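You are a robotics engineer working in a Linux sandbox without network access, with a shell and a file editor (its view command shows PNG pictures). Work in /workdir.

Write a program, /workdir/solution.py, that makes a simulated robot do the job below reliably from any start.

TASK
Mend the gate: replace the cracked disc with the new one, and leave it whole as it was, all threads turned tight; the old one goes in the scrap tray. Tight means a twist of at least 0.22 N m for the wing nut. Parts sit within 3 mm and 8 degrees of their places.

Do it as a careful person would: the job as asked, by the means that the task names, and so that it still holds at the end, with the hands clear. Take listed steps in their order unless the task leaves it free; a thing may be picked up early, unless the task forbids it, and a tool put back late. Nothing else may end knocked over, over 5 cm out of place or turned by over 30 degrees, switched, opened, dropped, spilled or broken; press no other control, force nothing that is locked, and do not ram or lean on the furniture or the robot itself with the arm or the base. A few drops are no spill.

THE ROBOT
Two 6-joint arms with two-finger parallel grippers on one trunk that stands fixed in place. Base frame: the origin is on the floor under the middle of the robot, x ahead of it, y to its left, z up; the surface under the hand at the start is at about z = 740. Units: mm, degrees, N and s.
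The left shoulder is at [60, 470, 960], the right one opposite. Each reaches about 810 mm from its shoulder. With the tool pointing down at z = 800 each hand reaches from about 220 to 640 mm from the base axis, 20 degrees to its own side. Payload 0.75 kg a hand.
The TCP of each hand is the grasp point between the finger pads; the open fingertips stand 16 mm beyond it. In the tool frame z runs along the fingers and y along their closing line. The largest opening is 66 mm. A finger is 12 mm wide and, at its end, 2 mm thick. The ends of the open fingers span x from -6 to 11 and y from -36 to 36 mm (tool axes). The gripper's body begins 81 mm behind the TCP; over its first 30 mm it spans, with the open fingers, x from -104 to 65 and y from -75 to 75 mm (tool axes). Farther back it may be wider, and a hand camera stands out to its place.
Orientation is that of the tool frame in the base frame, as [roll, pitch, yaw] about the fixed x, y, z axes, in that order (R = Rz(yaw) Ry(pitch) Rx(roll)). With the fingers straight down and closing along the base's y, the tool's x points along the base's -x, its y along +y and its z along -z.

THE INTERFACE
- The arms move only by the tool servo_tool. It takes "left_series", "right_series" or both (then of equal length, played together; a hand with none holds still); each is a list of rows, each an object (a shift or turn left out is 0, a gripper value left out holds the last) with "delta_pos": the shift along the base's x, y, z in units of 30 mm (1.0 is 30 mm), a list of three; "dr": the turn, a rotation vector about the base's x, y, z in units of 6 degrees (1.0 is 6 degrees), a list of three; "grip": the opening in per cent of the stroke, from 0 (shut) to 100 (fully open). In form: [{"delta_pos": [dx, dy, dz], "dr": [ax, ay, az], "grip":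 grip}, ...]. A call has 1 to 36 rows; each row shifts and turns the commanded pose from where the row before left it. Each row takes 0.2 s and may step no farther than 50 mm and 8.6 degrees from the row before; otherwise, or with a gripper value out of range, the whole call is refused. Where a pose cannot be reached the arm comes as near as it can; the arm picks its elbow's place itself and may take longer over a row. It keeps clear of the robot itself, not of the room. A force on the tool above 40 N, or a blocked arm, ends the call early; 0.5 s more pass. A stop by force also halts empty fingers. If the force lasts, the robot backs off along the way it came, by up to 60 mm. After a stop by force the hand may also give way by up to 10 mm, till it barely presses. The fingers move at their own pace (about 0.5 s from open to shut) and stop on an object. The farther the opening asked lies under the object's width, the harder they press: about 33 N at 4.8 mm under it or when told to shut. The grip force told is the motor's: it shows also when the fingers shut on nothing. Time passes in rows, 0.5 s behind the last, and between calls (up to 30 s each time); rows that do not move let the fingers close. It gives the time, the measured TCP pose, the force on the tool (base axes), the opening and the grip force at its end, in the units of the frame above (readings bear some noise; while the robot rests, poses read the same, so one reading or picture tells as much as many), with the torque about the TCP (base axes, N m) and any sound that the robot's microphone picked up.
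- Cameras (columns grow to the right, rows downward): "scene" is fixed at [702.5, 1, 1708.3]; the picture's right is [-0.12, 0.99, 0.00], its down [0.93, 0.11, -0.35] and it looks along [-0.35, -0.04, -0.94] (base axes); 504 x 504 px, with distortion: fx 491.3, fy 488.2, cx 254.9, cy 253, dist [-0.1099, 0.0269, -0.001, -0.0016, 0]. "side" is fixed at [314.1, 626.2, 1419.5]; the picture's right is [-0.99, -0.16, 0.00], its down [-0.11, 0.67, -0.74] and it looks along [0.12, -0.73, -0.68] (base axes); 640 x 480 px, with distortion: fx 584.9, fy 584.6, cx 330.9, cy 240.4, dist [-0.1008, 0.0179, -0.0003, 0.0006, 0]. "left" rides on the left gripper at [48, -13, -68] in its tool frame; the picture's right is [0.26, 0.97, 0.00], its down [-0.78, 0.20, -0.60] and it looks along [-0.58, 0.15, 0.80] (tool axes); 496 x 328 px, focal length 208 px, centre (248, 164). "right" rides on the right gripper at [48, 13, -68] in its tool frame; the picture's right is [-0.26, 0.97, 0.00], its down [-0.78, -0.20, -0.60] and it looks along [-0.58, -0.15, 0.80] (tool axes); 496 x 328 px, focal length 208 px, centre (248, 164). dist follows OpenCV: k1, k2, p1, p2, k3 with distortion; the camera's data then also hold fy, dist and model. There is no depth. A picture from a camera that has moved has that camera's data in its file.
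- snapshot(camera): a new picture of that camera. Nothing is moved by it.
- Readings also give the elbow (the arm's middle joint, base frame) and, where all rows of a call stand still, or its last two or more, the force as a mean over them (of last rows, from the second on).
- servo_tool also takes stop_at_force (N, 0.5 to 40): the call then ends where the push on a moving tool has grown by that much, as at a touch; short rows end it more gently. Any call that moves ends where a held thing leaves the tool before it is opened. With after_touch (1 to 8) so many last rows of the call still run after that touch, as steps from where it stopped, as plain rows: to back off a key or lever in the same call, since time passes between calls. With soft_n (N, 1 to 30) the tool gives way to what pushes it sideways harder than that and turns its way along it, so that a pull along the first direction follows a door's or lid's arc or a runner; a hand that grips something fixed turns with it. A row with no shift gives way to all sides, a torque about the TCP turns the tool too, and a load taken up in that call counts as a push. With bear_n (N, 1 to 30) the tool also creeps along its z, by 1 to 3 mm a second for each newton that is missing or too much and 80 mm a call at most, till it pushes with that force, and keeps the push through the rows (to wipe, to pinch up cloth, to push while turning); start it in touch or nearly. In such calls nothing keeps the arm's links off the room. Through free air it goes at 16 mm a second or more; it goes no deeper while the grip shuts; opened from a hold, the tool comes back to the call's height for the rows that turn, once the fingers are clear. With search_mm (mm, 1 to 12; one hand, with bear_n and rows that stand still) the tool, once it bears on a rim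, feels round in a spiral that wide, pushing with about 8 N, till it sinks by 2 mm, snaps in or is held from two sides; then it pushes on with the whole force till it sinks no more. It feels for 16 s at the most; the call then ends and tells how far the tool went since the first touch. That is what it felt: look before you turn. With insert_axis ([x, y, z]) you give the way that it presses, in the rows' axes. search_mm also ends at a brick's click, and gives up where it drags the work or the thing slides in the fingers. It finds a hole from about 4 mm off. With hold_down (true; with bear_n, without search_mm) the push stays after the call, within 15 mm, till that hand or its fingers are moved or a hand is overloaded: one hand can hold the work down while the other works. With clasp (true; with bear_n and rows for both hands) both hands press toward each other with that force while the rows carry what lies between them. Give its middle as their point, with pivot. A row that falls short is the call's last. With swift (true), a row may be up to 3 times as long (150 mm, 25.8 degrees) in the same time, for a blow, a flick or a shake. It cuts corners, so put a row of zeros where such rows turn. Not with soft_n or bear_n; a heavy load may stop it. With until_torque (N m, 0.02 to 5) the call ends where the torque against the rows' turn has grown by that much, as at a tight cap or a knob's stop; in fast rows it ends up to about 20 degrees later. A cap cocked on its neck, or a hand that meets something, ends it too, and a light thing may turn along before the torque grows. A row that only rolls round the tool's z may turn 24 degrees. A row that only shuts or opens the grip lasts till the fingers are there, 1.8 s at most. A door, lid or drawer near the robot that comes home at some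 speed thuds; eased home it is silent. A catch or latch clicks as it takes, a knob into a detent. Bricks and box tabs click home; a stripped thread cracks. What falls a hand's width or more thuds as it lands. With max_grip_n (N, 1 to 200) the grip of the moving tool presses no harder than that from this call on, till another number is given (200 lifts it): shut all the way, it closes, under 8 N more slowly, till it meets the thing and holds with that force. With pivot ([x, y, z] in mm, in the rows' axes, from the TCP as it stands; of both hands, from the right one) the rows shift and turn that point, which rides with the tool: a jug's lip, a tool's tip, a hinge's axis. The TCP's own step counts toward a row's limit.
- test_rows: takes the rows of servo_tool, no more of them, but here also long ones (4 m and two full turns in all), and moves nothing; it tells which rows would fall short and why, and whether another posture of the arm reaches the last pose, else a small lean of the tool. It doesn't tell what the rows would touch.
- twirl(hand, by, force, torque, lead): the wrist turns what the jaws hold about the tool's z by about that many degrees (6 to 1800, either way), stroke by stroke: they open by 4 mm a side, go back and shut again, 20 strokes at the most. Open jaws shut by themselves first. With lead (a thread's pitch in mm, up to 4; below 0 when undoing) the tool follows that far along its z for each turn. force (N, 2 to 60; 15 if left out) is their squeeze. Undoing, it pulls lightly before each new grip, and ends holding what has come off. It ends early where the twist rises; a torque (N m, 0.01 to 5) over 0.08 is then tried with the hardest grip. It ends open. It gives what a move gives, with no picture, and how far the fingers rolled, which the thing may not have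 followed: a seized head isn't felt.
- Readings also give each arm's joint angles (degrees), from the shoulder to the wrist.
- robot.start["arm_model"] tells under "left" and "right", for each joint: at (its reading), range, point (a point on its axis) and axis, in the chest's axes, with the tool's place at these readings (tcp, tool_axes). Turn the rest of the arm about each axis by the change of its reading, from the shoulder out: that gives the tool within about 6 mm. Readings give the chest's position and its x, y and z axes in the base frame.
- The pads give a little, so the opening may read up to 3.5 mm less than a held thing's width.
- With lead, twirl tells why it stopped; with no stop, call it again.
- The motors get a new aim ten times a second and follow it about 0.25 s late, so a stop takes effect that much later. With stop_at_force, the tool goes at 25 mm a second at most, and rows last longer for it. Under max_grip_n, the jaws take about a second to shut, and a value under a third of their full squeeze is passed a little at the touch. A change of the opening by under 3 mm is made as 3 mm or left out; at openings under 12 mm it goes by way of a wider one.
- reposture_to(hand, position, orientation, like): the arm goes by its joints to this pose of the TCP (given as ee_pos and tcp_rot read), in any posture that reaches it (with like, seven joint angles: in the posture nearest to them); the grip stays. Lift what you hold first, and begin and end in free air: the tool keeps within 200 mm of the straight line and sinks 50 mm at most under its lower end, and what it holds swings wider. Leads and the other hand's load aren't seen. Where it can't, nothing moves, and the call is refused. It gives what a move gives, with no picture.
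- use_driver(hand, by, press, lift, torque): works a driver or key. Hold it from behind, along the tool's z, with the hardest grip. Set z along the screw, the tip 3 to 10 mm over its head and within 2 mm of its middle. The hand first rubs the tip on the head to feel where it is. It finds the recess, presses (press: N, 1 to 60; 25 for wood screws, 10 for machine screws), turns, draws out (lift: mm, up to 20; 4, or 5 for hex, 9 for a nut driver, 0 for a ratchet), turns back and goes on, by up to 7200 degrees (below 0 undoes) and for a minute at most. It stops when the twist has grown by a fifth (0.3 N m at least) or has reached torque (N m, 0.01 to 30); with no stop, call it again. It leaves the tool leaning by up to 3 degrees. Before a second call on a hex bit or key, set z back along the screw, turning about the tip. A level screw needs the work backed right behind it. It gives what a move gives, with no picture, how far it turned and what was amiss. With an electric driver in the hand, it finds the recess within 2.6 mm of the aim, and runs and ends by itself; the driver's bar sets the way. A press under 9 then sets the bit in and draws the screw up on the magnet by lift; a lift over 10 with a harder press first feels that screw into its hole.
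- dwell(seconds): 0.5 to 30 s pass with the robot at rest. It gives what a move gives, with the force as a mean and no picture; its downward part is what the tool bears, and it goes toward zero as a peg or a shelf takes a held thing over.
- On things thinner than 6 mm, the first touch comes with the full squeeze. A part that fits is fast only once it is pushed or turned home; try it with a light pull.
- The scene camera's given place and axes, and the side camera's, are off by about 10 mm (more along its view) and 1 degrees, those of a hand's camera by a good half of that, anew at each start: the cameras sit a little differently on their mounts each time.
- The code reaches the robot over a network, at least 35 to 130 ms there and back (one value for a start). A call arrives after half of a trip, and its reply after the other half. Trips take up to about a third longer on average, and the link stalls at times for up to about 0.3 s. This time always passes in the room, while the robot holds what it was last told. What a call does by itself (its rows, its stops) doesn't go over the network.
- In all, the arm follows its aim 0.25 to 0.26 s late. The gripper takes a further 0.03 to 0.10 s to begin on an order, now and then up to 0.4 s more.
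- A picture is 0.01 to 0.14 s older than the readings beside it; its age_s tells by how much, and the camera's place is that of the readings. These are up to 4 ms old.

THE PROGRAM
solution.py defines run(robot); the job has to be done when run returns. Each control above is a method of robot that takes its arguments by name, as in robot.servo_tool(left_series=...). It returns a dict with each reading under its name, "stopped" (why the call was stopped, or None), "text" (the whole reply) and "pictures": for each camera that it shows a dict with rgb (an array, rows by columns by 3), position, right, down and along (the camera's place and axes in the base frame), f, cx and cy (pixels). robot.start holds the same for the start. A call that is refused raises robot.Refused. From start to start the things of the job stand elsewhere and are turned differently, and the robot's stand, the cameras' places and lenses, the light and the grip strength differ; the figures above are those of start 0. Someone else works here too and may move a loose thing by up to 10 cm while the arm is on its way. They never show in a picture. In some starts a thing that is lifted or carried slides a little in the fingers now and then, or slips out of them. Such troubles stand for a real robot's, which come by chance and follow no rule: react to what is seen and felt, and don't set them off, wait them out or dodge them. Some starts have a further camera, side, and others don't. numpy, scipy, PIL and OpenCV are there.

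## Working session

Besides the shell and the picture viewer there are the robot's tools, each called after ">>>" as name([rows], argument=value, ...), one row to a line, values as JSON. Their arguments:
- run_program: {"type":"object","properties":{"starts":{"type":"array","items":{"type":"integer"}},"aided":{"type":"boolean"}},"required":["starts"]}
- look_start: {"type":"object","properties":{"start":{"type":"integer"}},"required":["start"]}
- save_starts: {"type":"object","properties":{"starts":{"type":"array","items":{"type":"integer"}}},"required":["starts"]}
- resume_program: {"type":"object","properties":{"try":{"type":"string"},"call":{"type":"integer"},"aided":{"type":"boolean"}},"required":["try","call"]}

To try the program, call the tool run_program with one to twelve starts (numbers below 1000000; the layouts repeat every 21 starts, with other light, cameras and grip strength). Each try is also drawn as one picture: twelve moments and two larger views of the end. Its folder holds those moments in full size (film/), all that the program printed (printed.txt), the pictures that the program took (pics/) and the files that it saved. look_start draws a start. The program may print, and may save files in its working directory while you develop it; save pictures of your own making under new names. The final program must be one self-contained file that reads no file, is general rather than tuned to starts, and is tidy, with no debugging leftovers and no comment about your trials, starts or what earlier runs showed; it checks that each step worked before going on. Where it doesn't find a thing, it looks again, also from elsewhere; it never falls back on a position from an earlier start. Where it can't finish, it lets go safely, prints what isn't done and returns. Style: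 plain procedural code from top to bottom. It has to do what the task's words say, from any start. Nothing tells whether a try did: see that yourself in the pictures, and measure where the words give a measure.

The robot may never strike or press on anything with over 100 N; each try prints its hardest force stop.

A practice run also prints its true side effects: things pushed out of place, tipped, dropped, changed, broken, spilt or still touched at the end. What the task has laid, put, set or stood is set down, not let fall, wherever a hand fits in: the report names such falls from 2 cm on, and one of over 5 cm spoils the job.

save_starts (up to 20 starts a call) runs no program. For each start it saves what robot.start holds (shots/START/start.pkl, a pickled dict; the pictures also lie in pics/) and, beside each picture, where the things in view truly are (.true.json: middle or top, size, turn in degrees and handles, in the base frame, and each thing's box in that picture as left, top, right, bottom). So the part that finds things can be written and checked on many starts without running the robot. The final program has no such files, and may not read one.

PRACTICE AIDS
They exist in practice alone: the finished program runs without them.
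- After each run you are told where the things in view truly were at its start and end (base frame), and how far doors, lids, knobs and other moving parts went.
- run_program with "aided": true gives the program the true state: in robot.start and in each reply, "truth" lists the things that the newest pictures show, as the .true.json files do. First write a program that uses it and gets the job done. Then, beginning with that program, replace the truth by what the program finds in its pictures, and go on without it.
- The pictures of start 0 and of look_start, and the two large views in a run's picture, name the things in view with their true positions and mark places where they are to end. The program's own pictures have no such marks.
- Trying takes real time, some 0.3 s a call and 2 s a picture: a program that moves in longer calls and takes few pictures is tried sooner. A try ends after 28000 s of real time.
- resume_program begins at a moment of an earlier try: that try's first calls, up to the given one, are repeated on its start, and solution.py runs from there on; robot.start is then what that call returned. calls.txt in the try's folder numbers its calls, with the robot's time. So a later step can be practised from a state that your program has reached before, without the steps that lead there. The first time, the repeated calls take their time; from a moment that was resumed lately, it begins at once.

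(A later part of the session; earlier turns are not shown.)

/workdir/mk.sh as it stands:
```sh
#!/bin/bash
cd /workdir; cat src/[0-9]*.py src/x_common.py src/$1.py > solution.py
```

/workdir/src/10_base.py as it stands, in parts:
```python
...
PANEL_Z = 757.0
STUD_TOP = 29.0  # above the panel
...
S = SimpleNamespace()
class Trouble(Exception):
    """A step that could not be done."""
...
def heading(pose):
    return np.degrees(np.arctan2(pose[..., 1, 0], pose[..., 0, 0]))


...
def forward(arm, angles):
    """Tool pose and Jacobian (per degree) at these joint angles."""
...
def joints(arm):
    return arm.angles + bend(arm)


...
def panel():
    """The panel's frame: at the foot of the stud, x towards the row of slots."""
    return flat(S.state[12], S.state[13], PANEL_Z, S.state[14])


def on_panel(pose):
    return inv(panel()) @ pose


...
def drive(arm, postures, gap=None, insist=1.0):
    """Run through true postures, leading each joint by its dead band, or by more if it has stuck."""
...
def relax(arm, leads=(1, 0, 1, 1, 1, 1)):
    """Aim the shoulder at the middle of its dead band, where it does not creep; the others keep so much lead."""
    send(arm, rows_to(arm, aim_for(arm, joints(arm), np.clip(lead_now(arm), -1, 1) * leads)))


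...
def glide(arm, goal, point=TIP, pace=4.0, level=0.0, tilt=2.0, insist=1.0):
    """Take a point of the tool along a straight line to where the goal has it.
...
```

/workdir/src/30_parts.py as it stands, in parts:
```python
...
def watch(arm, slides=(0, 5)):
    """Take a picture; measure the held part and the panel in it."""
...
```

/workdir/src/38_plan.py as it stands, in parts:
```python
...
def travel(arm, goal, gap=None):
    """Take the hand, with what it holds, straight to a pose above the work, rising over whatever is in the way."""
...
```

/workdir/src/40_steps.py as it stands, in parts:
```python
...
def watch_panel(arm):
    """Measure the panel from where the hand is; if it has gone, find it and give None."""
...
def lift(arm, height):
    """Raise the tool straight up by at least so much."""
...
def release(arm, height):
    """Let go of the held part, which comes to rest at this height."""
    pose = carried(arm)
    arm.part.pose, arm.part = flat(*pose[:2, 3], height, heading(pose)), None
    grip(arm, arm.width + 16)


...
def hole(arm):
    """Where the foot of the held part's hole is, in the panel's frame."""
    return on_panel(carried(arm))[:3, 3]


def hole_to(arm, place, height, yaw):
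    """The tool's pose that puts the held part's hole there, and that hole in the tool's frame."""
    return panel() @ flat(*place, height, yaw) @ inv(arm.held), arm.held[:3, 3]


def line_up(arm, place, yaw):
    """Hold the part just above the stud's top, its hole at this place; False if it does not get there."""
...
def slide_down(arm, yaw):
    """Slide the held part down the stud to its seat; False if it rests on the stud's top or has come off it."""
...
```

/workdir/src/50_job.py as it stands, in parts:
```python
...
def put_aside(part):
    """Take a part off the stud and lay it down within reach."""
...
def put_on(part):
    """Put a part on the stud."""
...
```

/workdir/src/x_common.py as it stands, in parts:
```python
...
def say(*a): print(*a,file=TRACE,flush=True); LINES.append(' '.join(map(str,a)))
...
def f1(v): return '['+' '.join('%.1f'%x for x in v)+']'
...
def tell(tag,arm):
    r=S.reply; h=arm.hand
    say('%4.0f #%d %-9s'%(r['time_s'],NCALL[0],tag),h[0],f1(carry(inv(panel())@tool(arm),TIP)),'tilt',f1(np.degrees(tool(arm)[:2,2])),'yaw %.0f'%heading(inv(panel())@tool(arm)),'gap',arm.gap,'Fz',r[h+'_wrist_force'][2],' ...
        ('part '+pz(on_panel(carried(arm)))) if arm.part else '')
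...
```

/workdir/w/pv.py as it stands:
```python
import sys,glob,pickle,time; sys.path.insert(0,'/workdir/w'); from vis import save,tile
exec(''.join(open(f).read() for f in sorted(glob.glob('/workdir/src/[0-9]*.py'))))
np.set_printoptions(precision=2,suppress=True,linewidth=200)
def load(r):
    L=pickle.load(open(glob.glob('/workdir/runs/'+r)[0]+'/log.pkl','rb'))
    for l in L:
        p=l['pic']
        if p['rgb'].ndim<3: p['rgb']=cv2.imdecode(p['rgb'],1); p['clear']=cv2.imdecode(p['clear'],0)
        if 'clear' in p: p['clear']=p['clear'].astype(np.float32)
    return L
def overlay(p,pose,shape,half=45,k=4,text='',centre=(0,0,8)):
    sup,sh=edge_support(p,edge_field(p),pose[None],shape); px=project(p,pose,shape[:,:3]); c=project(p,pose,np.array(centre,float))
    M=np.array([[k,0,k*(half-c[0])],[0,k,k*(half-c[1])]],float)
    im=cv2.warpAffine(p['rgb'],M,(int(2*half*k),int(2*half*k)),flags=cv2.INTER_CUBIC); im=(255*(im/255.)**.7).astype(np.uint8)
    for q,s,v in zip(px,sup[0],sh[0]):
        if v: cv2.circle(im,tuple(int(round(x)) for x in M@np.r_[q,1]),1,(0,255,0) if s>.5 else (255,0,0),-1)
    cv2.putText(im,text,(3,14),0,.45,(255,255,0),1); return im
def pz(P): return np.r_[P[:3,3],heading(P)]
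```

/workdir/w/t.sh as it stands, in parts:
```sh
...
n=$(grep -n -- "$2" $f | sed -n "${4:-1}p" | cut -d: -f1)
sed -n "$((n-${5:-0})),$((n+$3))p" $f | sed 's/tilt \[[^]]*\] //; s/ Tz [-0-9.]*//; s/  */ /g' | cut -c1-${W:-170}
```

```bash
cd /workdir && grep -h TRIAL runs/031_*/trace.txt; n=$(grep -n TRIAL runs/031_start39/trace.txt | tail -1 | cut -d: -f1); sed -n "$((n-8)),$((n+12))p" runs/031_start39/trace.txt | sed 's/tilt \[[^]]*\] //; s/ Tz [-0-9.]*//; s/  */ /g' | cut -c1-200
```

```text
TRIAL A r [-0.3 -0.2 32.9] [-0.3 -0.2 32.9] [1.0 -1.6 28.3] [1.0 -1.6 28.3] 0
TRIAL B r [-0.0 0.2 34.6] [-0.1 -0.0 32.0] [0.1 0.2 24.7] [0.1 0.2 24.7] 1
TRIAL C r [0.4 0.1 24.5] [1.1 -1.3 27.7] [0.7 0.2 24.1] [0.7 0.2 24.1] 1
TRIAL A r [0.7 0.1 24.1] [0.7 0.1 24.1] [0.8 0.2 24.1] [0.8 0.2 24.1] 1
TRIAL B r [0.7 0.2 24.2] [-0.6 0.4 31.1] [0.7 0.1 24.3] [0.7 0.1 24.3] 1
TRIAL A r [-0.4 -0.1 32.7] [-0.4 -0.1 32.7] [-1.5 1.7 28.3] [-1.5 1.7 28.3] 0
TRIAL B r [-0.1 0.0 36.1] [0.7 -0.9 31.4] [-1.4 0.4 28.1] [-1.4 0.4 28.1] 0
TRIAL C r [0.1 -0.0 33.0] [-1.3 1.0 29.6] [-1.5 2.1 28.1] [-1.5 2.1 28.1] 0
TRIAL A r [-0.5 0.5 32.0] [-0.5 0.5 32.0] [-2.0 1.2 28.1] [-2.0 1.2 28.1] 0
TRIAL B r [-0.6 0.3 33.3] [0.4 0.5 29.2] [-0.4 1.1 27.3] [-0.4 1.1 27.3] 0
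TRIAL C r [0.7 0.3 23.9] [0.0 -1.0 27.3] [0.7 0.2 23.8] [0.7 0.2 23.8] 1
TRIAL A r [-0.5 -0.9 25.0] [-0.5 -0.9 25.0] [0.5 -0.4 24.4] [0.5 -0.4 24.4] 1
TRIAL B r [0.3 -0.7 23.5] [1.2 -0.4 29.9] [1.4 0.0 23.4] [1.4 0.0 23.4] 1
TRIAL B r [1.2 -0.2 23.7] [0.9 -1.0 31.4] [1.8 0.0 23.3] [1.8 0.0 23.3] 1
TRIAL A r [0.2 0.1 32.4] [0.2 0.1 32.4] [-0.9 0.9 28.0] [-0.9 0.9 28.0] 0
TRIAL B r [0.3 -0.8 32.1] [-0.5 -0.2 29.9] [-0.1 0.2 24.8] [-0.1 0.2 24.8] 1
TRIAL C r [0.3 0.1 24.6] [-0.6 0.3 30.7] [0.5 0.2 24.3] [0.5 0.2 24.3] 1
TRIAL A r [0.4 -0.0 24.7] [0.4 -0.0 24.7] [0.6 0.1 24.5] [0.6 0.1 24.5] 1
TRIAL B r [0.6 0.1 24.4] [-0.0 0.2 29.0] [0.4 0.4 24.1] [0.4 0.4 24.1] 1
TRIAL A l [-0.4 0.1 33.4] [-0.4 0.1 33.4] [1.5 2.6 28.2] [1.5 2.6 28.2] 0
TRIAL B l [0.6 0.6 32.4] [0.2 0.6 29.6] [0.8 0.6 25.2] [0.8 0.6 25.2] 1
TRIAL C l [0.1 -0.0 32.9] [0.2 -0.0 29.6] [0.6 0.6 24.4] [0.6 0.6 24.4] 1
TRIAL A l [0.4 0.4 24.5] [0.4 0.4 24.5] [0.7 0.8 24.1] [0.7 0.8 24.1] 1
TRIAL B l [0.5 0.6 24.3] [0.5 0.2 30.0] [0.8 0.8 24.1] [0.8 0.8 24.1] 1
TRIAL A l [0.4 0.4 24.5] [0.4 0.4 24.5] [0.7 0.8 24.1] [0.7 0.8 24.1] 1
 289 #264 lift l [1.5 1.4 41.0] yaw -143 gap 12.8 Fz -4.5 part [0.7 1.1 38.0 37.3 0.8]
== line_up left
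 293 #269 settle l [0.7 -0.4 35.8] yaw -143 gap 12.8 Fz -0.3 part [-0.0 -0.6 32.9 37.9 0.9]
 watch 41 + (5, 68, 69) [415.0 -23.9 -93.6] TW 403 -9 738 y-93 t5 q1.10/1.21 at [0.5 0.6 24.3 37.0 2.3] T 3 2 40 y37 t5
 297 #274 settle! l [1.2 0.3 33.0] yaw -142 gap 12.8 Fz 0.4 part [0.5 0.2 30.0 38.0 1.6]
 298 #275 glide l [1.2 0.1 28.0] yaw -142 gap 12.8 Fz 1.2 part [0.6 -0.0 25.0 37.8 2.1]
 watch 42 + (0, 68, 69) [417.7 -27.2 -92.8] TW 404 -9 738 y-92 t5 q1.09/1.18 at [0.8 0.8 24.1 36.8 3.0] T 3 1 41 y37 t5
TRIAL B l [0.5 0.6 24.3] [0.5 0.2 30.0] [0.8 0.8 24.1] [0.8 0.8 24.1] 1
 300 #277 lift l [2.5 2.3 45.9] yaw -142 gap 12.8 Fz -3.5 part [1.8 2.1 42.9 36.7 1.5]
== line_up left
 304 #282 settle l [0.4 0.1 34.6] yaw -141 gap 12.8 Fz -0.9 part [-0.2 -0.0 31.5 38.1 1.8]
 watch 43 + (5, 65, 67) [420.9 -32.4 -92.6] TW 402 -7 738 y-93 t7 q1.08/1.09 at [0.5 0.6 24.5 37.7 3.2] T 4 1 48 y38 t7
 312 #292 settle l [1.5 0.1 36.8] yaw -141 gap 12.8 Fz 0.7 part [0.8 -0.2 33.9 38.0 0.5]
 watch 44 NO (12, 53, 75) [420.9 -32.4 -92.6] TW 401 -6 737 y-93 t10 q1.03/1.11 at [0.8 -0.1 33.6 38.0 0.5] T 6 2 58 y39 t10
== find_panel left
 318 #296 travel l [39.0 -33.9 137.1] yaw -142 gap 12.1 Fz -6.4 part [38.3 -34.0 133.9 37.1 0.9]
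 watch 45 NO (45, 26, 172) [420.9 -32.4 -92.6] TW 370 -11 737 y-82 t41 q0.48/0.60 at [38.3 -34.0 133.9 37.1 0.9] T 36 7 149 y5 t41
 322 #299 travel l [22.0 -12.3 135.2] yaw 168 gap 12.1 Fz -2.0 part [21.5 -11.9 131.9 -12.8 0.7]
 watch 46 NO (45, 21, 129) [420.9 -32.4 -92.6] TW 353 19 737 y-131 t40 q0.44/0.64 at [21.5 -11.9 131.9 -12.8 0.7] T 32 9 148 y1 t40
 328 #302 travel l [57.2 -56.8 141.6] yaw -92 gap 12.1 Fz -6.3 part [56.9 -57.4 138.4 87.1 0.7]
```

```bash
cd /workdir/w && cat j4.py; cat > k1.py <<'EOF'
import pickle,sys,re,numpy as np
np.set_printoptions(precision=2,suppress=True,linewidth=200,sign=' ',floatmode='fixed')
r='/workdir/runs/'+sys.argv[1]
DR=pickle.load(open(r+'/dr.pkl','rb'))
a,b=map(int,sys.argv[2:4])
for d in DR:
    if a<=d['call']<=b:
        print(d['call'],d['caller'][:5],'n%d'%d['n'],'want',d['goal']-d['a0'],'err',d['a1']-d['goal'],'lead',np.round(d['l0'],1)[:5],'->',np.round(d['lead'],1)[:5],'Fz',d['F'][2])
EOF
n=$(grep -n TRIAL ../runs/031_start30/trace.txt | sed -n 3p | cut -d: -f1); sed -n "$((n-26)),$((n))p" ../runs/031_start30/trace.txt | sed 's/ Tz [-0-9.]*//; s/  */ /g; s/TW.*t0 q/q/' | cut -c1-200
```

```text
from pv import *
for r in sys.argv[1:]:
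    D=pickle.load(open('/workdir/runs/%s/dr.pkl'%r,'rb')); print(r)
    n=[i for i,d in enumerate(D) if d['part']=='wing nut']; k=max(i for i in n if D[i]['caller']=='travel'); 
    tr=[i for i in n if D[i]['caller']=='travel'][1]
    for d in D[tr:tr+9]:
        if d['part']: print(' ',d['call'],d['n'],'want',(d['goal']-d['a0'])[:5],'err',(d['a1']-d['goal'])[:5],'l0',d['l0'][:5].round(1),'F',d['F'][2])
== line_up right
 247 #215 travel r [-1.5 0.3 43.1] tilt [0.0 0.0] yaw -143 gap 12.7 Fz -1.2 part [-2.6 -0.5 42.4 37.9 0.0]
 watch 29 + (0, 122, 122) [473.2 -158.0 -88.4] q1.17/1.17 at [-2.9 -0.8 42.1 37.9 0.1] T -3 -2 42 y38 t0
 254 #223 settle r [0.2 1.0 34.0] tilt [0.4 0.4] yaw -143 gap 12.7 Fz -0.1 part [-0.7 0.1 33.0 38.0 0.5]
 watch 30 + (0, 116, 117) [473.4 -157.8 -88.4] q1.11/1.11 at [-0.4 -0.1 32.7 37.9 0.5] T -0 -1 33 y38 t0
 255 #225 glide r [-0.9 2.5 29.6] tilt [1.1 1.0] yaw -142 gap 12.7 Fz 6.6 part [-1.6 1.6 28.4 38.0 1.4]
 watch 31 + (0, 117, 118) [473.6 -157.8 -88.4] q1.18/1.19 at [-1.5 1.7 28.3 38.2 1.5] T -2 0 29 y38 t1
TRIAL A r [-0.4 -0.1 32.7] [-0.4 -0.1 32.7] [-1.5 1.7 28.3] [-1.5 1.7 28.3] 0
 257 #227 lift r [-1.7 2.0 41.2] tilt [0.7 0.5] yaw -142 gap 12.7 Fz -2.7 part [-2.4 1.1 39.9 38.3 0.9]
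== line_up right
 264 #236 settle r [0.7 0.7 37.5] tilt [0.3 0.3] yaw -143 gap 12.7 Fz -1.5 part [0.0 -0.2 36.2 38.0 0.4]
 watch 32 + (0, 117, 118) [473.3 -158.0 -88.4] q1.12/1.12 at [-0.1 0.0 36.1 37.9 0.4] T -0 -1 37 y38 t0
 268 #241 settle! r [1.3 0.0 32.8] tilt [0.4 0.2] yaw -143 gap 12.7 Fz -0.3 part [0.7 -0.9 31.4 37.9 0.4]
 270 #242 glide r [-0.9 1.5 29.6] tilt [1.0 1.2] yaw -143 gap 12.7 Fz 8.5 part [-1.5 0.6 28.2 38.1 1.5]
 watch 33 + (0, 116, 116) [473.4 -157.8 -88.4] q1.09/1.09 at [-1.4 0.4 28.1 38.1 1.5] T -2 -1 29 y38 t1
TRIAL B r [-0.1 0.0 36.1] [0.7 -0.9 31.4] [-1.4 0.4 28.1] [-1.4 0.4 28.1] 0
 272 #244 lift r [-1.1 2.0 41.8] tilt [0.5 0.8] yaw -143 gap 12.7 Fz -1.4 part [-1.7 1.1 40.3 38.0 0.9]
== line_up right
 276 #249 settle r [0.5 0.7 34.7] tilt [0.7 0.5] yaw -143 gap 12.7 Fz 1.1 part [-0.1 -0.2 33.2 37.9 0.8]
 watch 34 + (0, 116, 117) [473.1 -157.9 -88.5] q1.09/1.09 at [0.1 -0.0 33.0 38.0 0.7] T -0 -1 34 y38 t1
 277 #251 glide r [-0.7 2.0 33.3] tilt [0.9 0.8] yaw -143 gap 12.7 Fz 1.8 part [-1.3 1.1 31.9 38.0 1.1]
 278 #252 glide r [1.8 -0.6 31.4] tilt [0.4 0.3] yaw -143 gap 12.7 Fz 1.1 part [1.2 -1.5 30.0 37.9 0.4]
 279 #253 glide r [0.7 -0.6 31.3] tilt [0.4 0.6] yaw -143 gap 12.7 Fz 0.1 part [0.1 -1.5 29.9 37.9 0.7]
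 280 #254 glide r [-0.6 1.9 31.1] tilt [1.0 1.0] yaw -143 gap 12.7 Fz 0.8 part [-1.3 1.0 29.6 38.0 1.3]
 281 #255 glide r [-1.2 3.1 29.3] tilt [1.6 1.2] yaw -143 gap 12.7 Fz 8.3 part [-1.8 2.3 27.9 37.9 1.9]
 watch 35 + (0, 118, 118) [473.4 -157.7 -88.5] q1.16/1.15 at [-1.5 2.1 28.1 38.0 2.0] T -2 1 29 y38 t2
TRIAL C r [0.1 -0.0 33.0] [-1.3 1.0 29.6] [-1.5 2.1 28.1] [-1.5 2.1 28.1] 0
```

```bash
cd /workdir/w && python k1.py 031_start30 216 255 | cut -c1-210
```

```text
217 glide n3 want [-0.25  0.00  1.70 -0.05 -1.95 -0.30] err [ 0.12 -0.04 -0.47 -0.04  0.17  0.11] lead [-0.80 -0.10  1.00  0.40 -1.70] -> [-2.00 -0.00  2.00 -0.70 -1.70] Fz 0.8
218 glide n1 want [-0.12  0.00  0.54  0.04 -0.24 -0.11] err [ 0.10  0.07  0.64 -0.00 -0.62  0.08] lead [-2.00 -0.00  2.00 -0.70 -1.70] -> [-2.80 -0.10  0.60  1.00  0.90] Fz -0.7
219 glide n2 want [-0.10  0.00 -0.78  0.00  0.75 -0.08] err [ 0.08 -0.11  0.29 -0.02 -0.34  0.01] lead [-2.80 -0.10  0.60  1.00  0.90] -> [-2.60 -0.00 -1.60  1.20  2.40] Fz -2.8
220 glide n1 want [-0.08  0.00  0.00  0.02  0.03 -0.01] err [ 0.07  0.04 -0.13 -0.02  0.06  0.01] lead [-2.60 -0.00 -1.60  1.20  2.40] -> [-2.60 -0.00 -1.30  1.40  1.70] Fz -3.0
221 glide n1 want [-0.07  0.00  0.00  0.02  0.09 -0.02] err [ 0.07  0.07 -0.26 -0.03  0.10  0.03] lead [-2.60 -0.00 -1.30  1.40  1.70] -> [-2.60 -0.10 -0.80  1.60  1.30] Fz -2.8
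222 glide n1 want [-0.07  0.00  0.00  0.03  0.20 -0.03] err [ 0.06 -0.03 -0.18  0.08  0.19  0.11] lead [-2.60 -0.10 -0.80  1.60  1.30] -> [-2.50 -0.10 -0.40  1.00  0.50] Fz -2.0
223 glide n1 want [-0.06  0.00  0.34 -0.08 -0.40 -0.11] err [ 0.02  0.04  0.01  0.08 -0.20  0.03] lead [-2.50 -0.10 -0.40  1.00  0.50] -> [-2.10 -0.10  1.00 -1.60 -0.20] Fz -0.1
225 glide n4 want [ 0.03  0.00  1.84 -0.07 -2.57 -0.00] err [-0.00 -0.03 -0.93 -0.03  0.78 -0.01] lead [-2.10 -0.10  1.00 -1.60 -0.20] -> [ 0.30 -0.10  2.90 -0.70 -4.30] Fz 6.6
227 glide n4 want [ 0.00  0.00 -2.42  0.00  3.31 -0.00] err [ 0.11 -0.21  0.53 -0.03 -0.60  0.08] lead [ 0.30 -0.10  2.90 -0.70 -4.30] -> [-0.60  0.10 -2.10 -0.40  3.50] Fz -2.7
228 glide n2 want [-0.14  0.00  1.27  0.10 -1.08  0.11] err [ 0.18  0.10  0.07  0.04 -0.09  0.09] lead [-0.60  0.10 -2.10 -0.40  3.50] -> [-2.50  0.00  0.90  0.70 -0.60] Fz -0.2
229 glide n1 want [-0.18  0.00  0.00 -0.04 -0.09 -0.09] err [ 0.12  0.05  0.17 -0.06 -0.33  0.04] lead [-2.50  0.00  0.90  0.70 -0.60] -> [-3.00 -0.00  0.50 -0.50  0.40] Fz 0.4
230 glide n1 want [-0.12  0.00 -0.55  0.06  0.81 -0.05] err [ 0.10 -0.15  0.06 -0.07  0.04  0.08] lead [-3.00 -0.00  0.50 -0.50  0.40] -> [-2.80  0.10 -1.10  1.60  0.80] Fz -1.6
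231 glide n1 want [-0.10  0.00  0.00  0.07  0.00 -0.08] err [ 0.10  0.06 -0.27 -0.08  0.21  0.10] lead [-2.80  0.10 -1.10  1.60  0.80] -> [-2.90  0.00 -0.60  2.10  0.00] Fz -1.1
232 glide n1 want [-0.10  0.00  0.40  0.08 -0.43 -0.10] err [ 0.03  0.02  0.38  0.15 -0.57 -0.10] lead [-2.90  0.00 -0.60  2.10  0.00] -> [-2.20  0.00  0.20  0.90  1.40] Fz 0.4
233 glide n1 want [-0.03  0.00 -0.42 -0.15  0.61  0.10] err [ 0.03 -0.09  0.64  0.05 -0.54  0.12] lead [-2.20  0.00  0.20  0.90  1.40] -> [-2.30  0.10 -2.30 -1.40  3.60] Fz -2.7
234 glide n1 want [-0.03  0.00 -0.45 -0.05  0.36 -0.12] err [-0.02  0.13 -0.51  0.02  0.28  0.14] lead [-2.30  0.10 -2.30 -1.40  3.60] -> [-1.80 -0.00 -0.90 -1.50  0.80] Fz -1.5
235 glide n1 want [ 0.02  0.00  0.00 -0.02  0.32 -0.14] err [-0.03 -0.01 -0.02 -0.08 -0.27 -0.04] lead [-1.80 -0.00 -0.90 -1.50  0.80] -> [-0.40 -0.00 -0.90 -0.90  2.10] Fz -1.6
236 glide n1 want [ 0.03  0.00  0.00  0.08  0.31  0.04] err [ 0.00 -0.05 -0.13  0.03  0.27 -0.02] lead [-0.40 -0.00 -0.90 -0.90  2.10] -> [ 0.80  0.00 -0.60  0.80  0.90] Fz -1.5
238 glide n2 want [ 0.00  0.00  1.12 -0.02 -1.51 -0.05] err [ 0.04 -0.00 -0.24  0.03  0.12  0.12] lead [ 0.80  0.00 -0.60  0.80  0.90] -> [ 0.50  0.00  1.50 -0.50 -1.50] Fz 0.8
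239 glide n1 want [-0.04  0.00  0.00 -0.03  0.21 -0.13] err [ 0.04  0.02  0.24 -0.27 -0.05  0.09] lead [ 0.50  0.00  1.50 -0.50 -1.50] -> [-1.30  0.00  1.00  1.10  1.20] Fz -0.5
240 glide n1 want [-0.04  0.00  0.00  0.27 -0.29 -0.09] err [ 0.04  0.03 -0.20 -0.06  0.66  0.14] lead [-1.30  0.00  1.00  1.10  1.20] -> [-1.70  0.00  1.40  1.50 -3.70] Fz -0.5
241 glide n1 want [-0.04  0.00  0.00  0.06 -0.39 -0.14] err [ 0.03 -0.02 -0.02 -0.06  0.33  0.14] lead [-1.70  0.00  1.40  1.50 -3.70] -> [-2.00  0.00  1.50  2.00 -3.40] Fz -0.3
242 glide n4 want [-0.03  0.00  1.58  0.06 -2.50 -0.14] err [-0.02 -0.16 -0.61  0.25  0.60 -0.16] lead [-2.00  0.00  1.50  2.00 -3.40] -> [-1.80  0.10  2.80  0.10 -4.50] Fz 8.5
244 glide n4 want [-0.00  0.00 -2.47 -0.00  3.39  0.01] err [-0.02 -0.11  0.26 -0.04 -0.47  0.06] lead [-1.80  0.10  2.80  0.10 -4.50] -> [-0.80  0.20 -1.60  0.20  3.00] Fz -1.4
245 glide n2 want [ 0.04  0.00  1.34 -0.25 -1.31  0.14] err [-0.00  0.14 -0.45  0.06 -0.03 -0.13] lead [-0.80  0.20 -1.60  0.20  3.00] -> [ 1.00  0.10  1.90 -1.40 -0.90] Fz 2.0
246 glide n1 want [ 0.00  0.00  0.00 -0.06  0.53  0.13] err [ 0.08 -0.10  0.28 -0.13  0.29 -0.00] lead [ 1.00  0.10  1.90 -1.40 -0.90] -> [ 0.30  0.20  1.40 -0.50 -0.20] Fz 0.2
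247 glide n1 want [-0.08  0.00  0.00  0.13 -0.59  0.00] err [ 0.10 -0.02  0.13 -0.04 -0.13  0.18] lead [ 0.30  0.20  1.40 -0.50 -0.20] -> [-1.80  0.20  1.10  1.30 -0.40] Fz 1.6
248 glide n1 want [-0.10  0.00  0.00  0.04 -0.03 -0.18] err [ 0.06 -0.01  0.06  0.07 -0.02  0.11] lead [-1.80  0.20  1.10  1.30 -0.40] -> [-2.30  0.20  1.00  0.80 -0.90] Fz 0.8
249 glide n1 want [-0.06  0.00  0.00 -0.07 -0.05 -0.11] err [ 0.07  0.02 -0.03 -0.14  0.06  0.18] lead [-2.30  0.20  1.00  0.80 -0.90] -> [-2.60  0.20  1.00  0.10 -1.30] Fz 1.1
251 glide n2 want [-0.05  0.00  0.60  0.14 -0.85 -0.08] err [ 0.04  0.15 -0.66 -0.04  0.36  0.03] lead [-2.60  0.20  1.00  0.10 -1.30] -> [-1.30  0.10  2.40  1.30 -2.50] Fz 1.8
252 glide n1 want [-0.04  0.00  0.00  0.05  0.44 -0.04] err [ 0.01 -0.10  0.57 -0.02 -0.21  0.07] lead [-1.30  0.10  2.40  1.30 -2.50] -> [-1.40  0.20  0.80  1.50  1.90] Fz 1.1
253 glide n1 want [-0.01  0.00  0.00  0.02 -0.50 -0.07] err [ 0.02 -0.01  0.04  0.19  0.27  0.02] lead [-1.40  0.20  0.80  1.50  1.90] -> [-1.60  0.20  0.70  0.00 -2.10] Fz 0.1
254 glide n1 want [-0.02  0.00  0.00 -0.19 -0.31 -0.02] err [-0.00  0.08 -0.09  0.07 -0.36 -0.07] lead [-1.60  0.20  0.70  0.00 -2.10] -> [-1.60  0.10  0.90 -1.50 -0.50] Fz 0.8
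255 glide n3 want [ 0.00  0.00  1.23 -0.07 -1.30  0.08] err [ 0.04 -0.13 -0.61 -0.15  0.20  0.19] lead [-1.60  0.10  0.90 -1.50 -0.50] -> [-1.90  0.20  2.30 -0.30 -1.80] Fz 8.3
```

```bash
cd /workdir && cat > src/x14.py <<'EOF'

SHOULDER = np.eye(6)[1]

def sinking(arm):
    """How the held part's hole moves in the panel's frame for one degree of the shoulder."""
    return on_panel(forward(arm, joints(arm) + SHOULDER)[0] @ arm.held)[:3, 3] - hole(arm)

def landing(arm):
    way = sinking(arm)
    return (hole(arm) + way * (STUD_TOP - 1 - hole(arm)[2]) / way[2])[:2]

def line_up2(arm, yaw):
    for attempt in range(7):
        if hole(arm)[2] > STUD_TOP + 25 or np.hypot(*hole(arm)[:2]) > 10:
            travel(arm, hole_to(arm, (0, 0), STUD_TOP + 12, yaw)[0])
        else:
            for k in range(12):
                if abs(hole(arm)[2] - STUD_TOP - 4.5) < 3 and np.hypot(*landing(arm)) < 0.4 + 0.04 * k:
                    break
                height = hole(arm)[2] if abs(hole(arm)[2] - STUD_TOP - 4.5) < 3 else STUD_TOP + 4.5
                way = sinking(arm)
                glide(arm, *hole_to(arm, way[:2] / way[2] * (height - STUD_TOP + 1), height, yaw), level=2.0, tilt=2.5, insist=2.0 if k else 1.0)
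            relax(arm, 0)
        if watch_panel(arm) and np.hypot(*landing(arm)) < 0.6 + 0.1 * attempt and hole(arm)[2] < STUD_TOP + 8:
            return True
    return False

def descend(arm, yaw, method):
    mid = landing(arm)
    if method == 'A':
        glide(arm, *hole_to(arm, hole(arm)[:2], STUD_TOP - 5.5, yaw), pace=2.5, tilt=4.0)
    else:
        by = (STUD_TOP - 8 - hole(arm)[2]) / sinking(arm)[2]
        drive(arm, [joints(arm) + SHOULDER * by * share for share in (0.2, 0.4, 0.6, 0.8, 1)])
        tell('sink', arm)
    watch(arm)
    end = hole(arm); F = S.reply[arm.hand + '_wrist_force'][2]
    more = []
    for k in range(3):
        if method == 'E' and hole(arm)[2] > 26.6 and np.hypot(*hole(arm)[:2]) < 2:
            glide(arm, *hole_to(arm, -0.3 * hole(arm)[:2], hole(arm)[2], yaw), pace=0.7, level=2.0, tilt=4.0, insist=2.0)
            watch(arm); more.append(f1(hole(arm)))
    return mid, end, F, more

def thread_on(arm, end):
    yaw = heading(on_panel(end))
    for k in range(12):
        method = 'EEA'[k % 3] if arm.part is S.spacer else 'E'
        t = NCALL[0]
        if not (line_up(arm, np.zeros(2), yaw) if method == 'A' else line_up2(arm, yaw)):
            continue
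        start = hole(arm)
        mid, last, F, more = descend(arm, yaw, method)
        say('TRIAL', arm.part.name[-3:], method, arm.hand[0], f1(start), f1(mid), f1(last), 'F%.0f'%F, *more, int(hole(arm)[2] < 26.6), NCALL[0]-t)
        if (arm.part is S.nut or k > 8) and hole(arm)[2] < 26.6:
            part = arm.part
            slide_down(arm, yaw)
            release(arm, PANEL_Z + part.seat)
            part.pose[:2, 3] = panel()[:2, 3]
            return
        lift(arm, max(STUD_TOP + 10 - hole(arm)[2], 3))
    raise Trouble('test over')

def mend(todo):
    put_aside(S.nut)
    put_aside(S.spacer)
    put_on(S.spacer)
    put_on(S.nut)
EOF
./mk.sh x14
```

```text
(no output)
```

>>> run_program(starts=[28,30,32,39], aided=true)

```text
start 28: the program ran to its end; ended at 471 s after 436 calls; force stops 0; side effects: none; picture: runs/032_start28/film.png
truly, at the start (base frame, mm): nuc end panel middle [454.0, -112.0, 763.0], turned -89.0 degrees; new disc middle [504.0, 154.0, 749.0], turned 70.0 degrees; spacer middle [454.0, -31.0, 768.0], turned -89.0 degrees; wing nut middle [454.0, -31.0, 786.0], turned -89.0 degrees; cracked disc middle [454.0, -31.0, 766.0], turned -89.0 degrees; scrap top [475.0, -345.0, 744.0], turned -90.0 degrees; scrap tray middle [475.0, -345.0, 755.0], turned -90.0 degrees
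truly, at the end (base frame, mm): nuc end panel middle [440.0, -140.0, 763.0], turned -85.0 degrees; new disc middle [504.0, 154.0, 749.0], turned 70.0 degrees; spacer middle [434.0, -59.0, 768.0], turned -64.0 degrees; wing nut middle [433.0, -60.0, 792.0], turned -47.0 degrees; cracked disc middle [433.0, -59.0, 766.0], turned -84.0 degrees; scrap top [475.0, -345.0, 744.0], turned -90.0 degrees; honey section middle [370.0, -715.0, 794.0], turned -88.0 degrees; scrap tray middle [475.0, -345.0, 755.0], turned -90.0 degrees; honey section middle [458.0, -719.0, 794.0], turned -91.0 degrees; honey section middle [546.0, -715.0, 794.0], turned -89.0 degrees; honey section middle [634.0, -719.0, 794.0], turned -92.0 degrees
Not done: the cracked disc is not in the tray; the gate is not closed and tight; the new disc is not fitted
make_trip=4 survey=1 find_panel=1 line_up=3 []

start 30: the program ran to its end; ended at 541 s after 556 calls; force stops 0; side effects: none; picture: runs/032_start30/film.png
truly, at the start (base frame, mm): nuc end panel middle [483.0, -158.0, 763.0], turned -88.0 degrees; new disc middle [533.0, 102.0, 749.0], turned 146.0 degrees; spacer middle [481.0, -77.0, 768.0], turned -88.0 degrees; wing nut middle [481.0, -77.0, 786.0], turned -88.0 degrees; cracked disc middle [481.0, -77.0, 766.0], turned -88.0 degrees; scrap top [525.0, -395.0, 744.0], turned -90.0 degrees; scrap tray middle [525.0, -395.0, 755.0], turned -90.0 degrees; entrance gate leaflet middle [762.0, -168.0, 873.0], turned -78.0 degrees
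truly, at the end (base frame, mm): nuc end panel middle [471.0, -182.0, 763.0], turned -84.0 degrees; new disc middle [533.0, 102.0, 749.0], turned 146.0 degrees; spacer middle [463.0, -102.0, 768.0], turned -89.0 degrees; wing nut middle [463.0, -102.0, 792.0], turned -47.0 degrees; cracked disc middle [463.0, -102.0, 766.0], turned -84.0 degrees; scrap top [525.0, -395.0, 744.0], turned -90.0 degrees; scrap tray middle [525.0, -395.0, 755.0], turned -90.0 degrees; honey section middle [420.0, -765.0, 794.0], turned -88.0 degrees; honey section middle [508.0, -769.0, 794.0], turned -91.0 degrees; honey section middle [596.0, -765.0, 794.0], turned -89.0 degrees
Not done: the cracked disc is not in the tray; the gate is not closed and tight; the new disc is not fitted
make_trip=4 survey=1 find_panel=1 line_up=3 []

start 32: the program ran to its end; ended at 446 s after 419 calls; force stops 0; side effects: none; picture: runs/032_start32/film.png
truly, at the start (base frame, mm): nuc end panel middle [372.0, -118.0, 763.0], turned -95.0 degrees; new disc middle [571.0, 71.0, 749.0], turned 44.0 degrees; spacer middle [379.0, -37.0, 768.0], turned -95.0 degrees; wing nut middle [379.0, -37.0, 786.0], turned -95.0 degrees; cracked disc middle [379.0, -37.0, 766.0], turned -95.0 degrees; scrap top [425.0, -345.0, 744.0], turned -90.0 degrees; scrap tray middle [425.0, -345.0, 755.0], turned -90.0 degrees
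truly, at the end (base frame, mm): nuc end panel middle [366.0, -130.0, 763.0], turned -93.0 degrees; new disc middle [571.0, 71.0, 749.0], turned 44.0 degrees; spacer middle [371.0, -49.0, 768.0], turned -118.0 degrees; wing nut middle [370.0, -49.0, 792.0], turned 124.0 degrees; cracked disc middle [371.0, -49.0, 766.0], turned -94.0 degrees; scrap top [425.0, -345.0, 744.0], turned -90.0 degrees; scrap tray middle [425.0, -345.0, 755.0], turned -90.0 degrees; honey section middle [320.0, -715.0, 794.0], turned -88.0 degrees; honey section middle [408.0, -719.0, 794.0], turned -91.0 degrees; honey section middle [496.0, -715.0, 794.0], turned -89.0 degrees; honey section middle [584.0, -719.0, 794.0], turned -92.0 degrees
Not done: the cracked disc is not in the tray; the gate is not closed and tight; the new disc is not fitted
make_trip=4 survey=1 find_panel=1 line_up=3 []

start 39: the program ran to its end; ended at 471 s after 447 calls; force stops 0; side effects: none; picture: runs/032_start39/film.png
truly, at the start (base frame, mm): nuc end panel middle [409.0, -24.0, 763.0], turned -95.0 degrees; new disc middle [411.0, 173.0, 749.0], turned -98.0 degrees; spacer middle [415.0, 57.0, 768.0], turned -95.0 degrees; wing nut middle [415.0, 57.0, 786.0], turned -95.0 degrees; cracked disc middle [415.0, 57.0, 766.0], turned -95.0 degrees; scrap top [425.0, -245.0, 744.0], turned -90.0 degrees; scrap tray middle [425.0, -245.0, 755.0], turned -90.0 degrees
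truly, at the end (base frame, mm): nuc end panel middle [398.0, -3.0, 763.0], turned -91.0 degrees; new disc middle [411.0, 173.0, 749.0], turned -98.0 degrees; spacer middle [400.0, 78.0, 768.0], turned -91.0 degrees; wing nut middle [400.0, 78.0, 792.0], turned -53.0 degrees; cracked disc middle [400.0, 77.0, 766.0], turned -92.0 degrees; scrap top [425.0, -245.0, 744.0], turned -90.0 degrees; honey section middle [320.0, -615.0, 794.0], turned -88.0 degrees; honey section middle [408.0, -619.0, 794.0], turned -91.0 degrees; honey section middle [496.0, -615.0, 794.0], turned -89.0 degrees; honey section middle [584.0, -619.0, 794.0], turned -92.0 degrees; scrap tray middle [425.0, -245.0, 755.0], turned -90.0 degrees
Not done: the cracked disc is not in the tray; the gate is not closed and tight; the new disc is not fitted
make_trip=5 search=1 FAIL=1 survey=1 find_panel=1 line_up=3 []
```

```bash
cd /workdir && for r in runs/032_*; do echo $r; grep -h TRIAL $r/trace.txt | cut -c7-; done
```

```text
runs/032_start28
cer E r [-1.3 1.8 33.9] [0.0 0.6] [1.0 -0.4 18.8] F2 1 13
cer E r [-1.0 1.5 32.1] [-0.1 0.6] [0.9 -0.3 19.0] F2 1 17
cer A r [0.7 -0.4 33.0] [1.8 -1.4] [0.4 0.4 26.0] F2 1 20
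cer E r [-0.4 1.2 31.6] [0.4 0.4] [0.9 -0.4 19.9] F2 1 6
cer E r [-0.5 0.9 31.1] [0.2 0.2] [0.9 -0.3 20.2] F2 1 17
cer A r [-0.4 0.4 34.9] [1.1 -1.1] [-0.0 1.0 24.7] F2 1 12
cer E r [-0.6 1.3 32.8] [0.5 0.2] [0.9 -0.4 21.5] F3 1 6
cer E r [-1.1 1.4 35.6] [0.5 -0.2] [0.9 -0.4 19.5] F1 1 24
cer A r [-0.2 -0.4 34.3] [1.1 -1.8] [0.5 -0.1 26.1] F0 1 9
cer E r [-1.3 1.9 34.0] [-0.1 0.6] [0.5 -0.3 20.7] F2 1 8
nut E r [-1.2 1.9 35.9] [0.4 0.1] [0.2 0.2 24.7] F7 1 17
runs/032_start30
cer E r [-1.1 1.5 34.4] [0.2 0.1] [0.5 -0.6 17.9] F2 1 24
cer E r [-0.9 0.8 31.4] [-0.2 0.1] [0.6 -0.4 19.2] F2 1 8
cer A r [-0.2 0.3 33.4] [0.9 -0.9] [0.7 -0.4 20.3] F-0 1 20
cer E r [-0.6 0.6 31.3] [0.0 -0.2] [0.5 -0.7 20.2] F2 1 31
cer E r [0.7 -0.3 26.9] [0.4 -0.0] [0.6 -0.5 20.2] F3 1 14
cer A r [0.3 0.8 34.0] [1.5 -0.6] [-0.1 0.9 24.2] F2 1 18
cer E r [-0.4 1.2 30.7] [0.2 0.6] [0.6 -0.5 19.8] F3 1 19
cer E r [-1.6 2.0 33.0] [-0.6 0.8] [0.8 -0.1 23.2] F3 1 48
cer A r [-0.5 -0.4 32.7] [0.4 -1.6] [0.2 -0.3 21.5] F0 1 10
cer E r [-0.4 1.4 31.3] [0.2 0.6] [0.6 -0.5 21.9] F4 1 29
nut E r [-0.2 0.5 30.3] [0.2 -0.1] [0.3 0.3 24.0] F6 1 40
runs/032_start32
cer E r [-1.6 1.9 34.8] [0.3 0.7] [0.7 -0.1 22.2] F2 1 26
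cer E r [-2.1 1.5 35.8] [-0.0 0.2] [0.7 -0.0 22.9] F3 1 14
cer A r [-0.5 -0.1 34.5] [1.3 -1.2] [-0.0 -0.4 24.4] F0 1 7
cer E r [-1.6 1.4 35.1] [0.4 0.1] [0.7 -0.3 20.8] F2 1 25
cer E r [-1.5 0.9 33.5] [0.0 -0.1] [0.5 -0.2 21.3] F3 1 13
cer A r [0.2 0.2 34.3] [2.0 -1.0] [-0.5 0.8 26.5] F2 1 10
cer E r [-1.1 0.7 33.8] [0.5 -0.3] [0.8 -0.3 20.5] F2 1 6
cer E r [-2.4 1.5 35.0] [-0.5 0.2] [0.8 -0.4 21.8] F3 1 23
cer A r [-0.1 0.6 33.3] [1.4 -0.3] [-1.4 1.7 28.8] F8 0 6
cer E r [-1.3 0.6 33.7] [0.2 -0.4] [0.8 -0.4 21.0] F2 1 10
nut E r [-1.6 1.2 34.9] [0.2 -0.1] [0.2 0.1 24.6] F6 1 11
runs/032_start39
cer E l [1.4 1.0 32.5] [0.4 -0.1] [-0.6 -0.6 21.9] F2 1 15
cer E l [1.0 1.0 31.8] [0.2 0.1] [-0.7 -0.7 21.1] F1 1 14
cer A l [-0.5 -0.4 33.6] [-1.8 -1.8] [-0.9 0.1 23.6] F1 1 13
cer E l [0.8 1.3 31.1] [0.1 0.6] [-0.4 -0.5 21.7] F4 1 18
cer E l [0.9 1.3 31.4] [0.1 0.5] [-0.6 -0.7 20.2] F3 1 10
cer A l [0.8 0.1 32.0] [-0.2 -0.9] [-0.1 0.5 24.5] F0 1 5
cer E l [1.0 0.5 31.5] [0.1 -0.3] [-0.5 -0.6 21.8] F3 1 18
cer E l [1.3 1.2 31.5] [0.5 0.4] [-0.5 -0.3 19.7] F2 1 14
cer A l [0.4 -0.6 32.2] [-0.6 -1.6] [0.0 -0.8 23.6] F0 1 6
cer E l [1.0 1.0 31.9] [0.1 0.1] [-0.7 -0.4 22.2] F4 1 18
nut E l [1.7 1.1 31.5] [0.8 0.2] [1.4 1.1 28.6] F12 [0.3 0.3 24.4] 1 33
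```

```bash
cd /workdir/w && cat > k2.py <<'EOF'
import pickle,sys,re,numpy as np
np.set_printoptions(precision=2,suppress=True,linewidth=200,sign=' ',floatmode='fixed')
r='/workdir/runs/'+sys.argv[1]
DR=pickle.load(open(r+'/dr.pkl','rb'))
a,b=map(int,sys.argv[2:4])
for d in DR:
    if a<=d['call']<=b:
        print(d['call'],d['caller'][:5],'n%d'%d['n'],'goal',d['goal'][:5],'want',(d['goal']-d['a0'])[[1,2,4]],'err',(d['a1']-d['goal'])[[1,2,4]],'lead',np.round(d['lead'],1)[[1,2,4]],'F',d['F'])
EOF
python k2.py 030_start59 290 299; for r in 030_start17 030_start38; do grep -n "== draw_nearer" ../runs/$r/trace.txt | wc -l;  grep -A60 "== draw_nearer" ../runs/$r/trace.txt | grep -A3 -B2 "gap 0.0" | head -12 | cut -c1-150; done
```

```text
293 glide n14 goal [ 24.41  54.02  70.44   0.31  20.55] want [ 3.89 -0.87 -2.99] err [-0.65  0.22 -0.51] lead [ 1.50 -1.50  1.10] F [-7.9, 5.2, 8.4]
295 glide n21 goal [ 24.39  45.71  88.84   0.68  10.45] want [-7.66 18.24 -9.55] err [-0.59  0.22 -0.76] lead [-0.50  0.50  2.20] F [9.5, -5.4, -2.2]
297 glide n7 goal [ 24.26  41.02  89.75   1.13  12.90] want [-4.08  0.49  3.59] err [ 0.05  0.64 -0.29] lead [-1.10 -0.30  2.20] F [8.7, -4.8, -6.8]
299 glide n1 goal [ 24.26  41.03  89.67   1.13  13.07] want [ 0.00 -0.89  0.60] err [-0.01  0.45 -0.25] lead [ 0.00 -1.90  2.60] F [-4.9, 2.8, -1.5]
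2
       watch 58 NO (5, 0, 0) [428.9 -35.7 -69.8] TW 429 -37 740 y-70 t0
       spot new disc q1.87  [-48.9 305.2 -16.1 12.2 0.5] T -47 304 -17 y11 t0
 348 #288 grip      l [-63.3 292.4 18.9] tilt [30.1 -13.8] yaw -135 gap 0.0 Fz -1.0 Tz -0.02 
 352 #290 glide     l [-61.5 294.8 -7.6] tilt [30.7 -14.0] yaw -135 gap 0.0 Fz 0.4 Tz 0.03 
 359 #292 glide     l [-100.5 254.5 -10.5] tilt [30.8 -13.9] yaw -135 gap 0.0 Fz 2.2 Tz 0.01 
 362 #294 lift      l [-102.0 253.0 16.9] tilt [30.4 -13.6] yaw -135 gap 0.0 Fz -1.8 Tz -0.03 
 363 #295 grip      l [-101.4 252.2 16.8] tilt [30.2 -13.9] yaw -135 gap 27.0 Fz -0.3 Tz 0.0 
== make_trip new disc
   plan left way 180 lean -24 cost 11.6 [-87.6 266.1 -16.1 12.2 0.5] -> [23.4 -65.0 0.0 12.2 0.0] False
2
       watch 56 NO (5, 0, 0) [418.7 -23.6 -67.9] TW 420 -25 740 y-68 t0
       spot new disc q1.68  [-25.1 312.2 -15.8 10.1 0.3] T -22 312 -17 y9 t0
 386 #309 grip      l [-41.6 299.6 18.3] tilt [29.9 -13.6] yaw -136 gap 0.0 Fz -0.8 Tz -0.04 
 391 #311 glide     l [-38.1 302.2 -6.7] tilt [30.7 -14.0] yaw -137 gap 0.0 Fz 0.7 Tz 0.04 
 397 #313 glide     l [-79.2 263.8 -8.1] tilt [30.9 -13.9] yaw -136 gap 0.0 Fz 1.7 Tz 0.02 
 401 #316 lift      l [-79.3 265.0 24.4] tilt [29.8 -13.4] yaw -137 gap 0.0 Fz 0.1 Tz -0.01 
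 402 #317 grip      l [-79.7 265.2 24.6] tilt [29.7 -13.1] yaw -137 gap 27.1 Fz -0.1 Tz 0.02 
== make_trip new disc
   plan left way 180 lean -24 cost 10.6 [-65.1 274.5 -15.8 10.1 0.3] -> [36.3 -58.2 0.0 10.1 0.0] False
```

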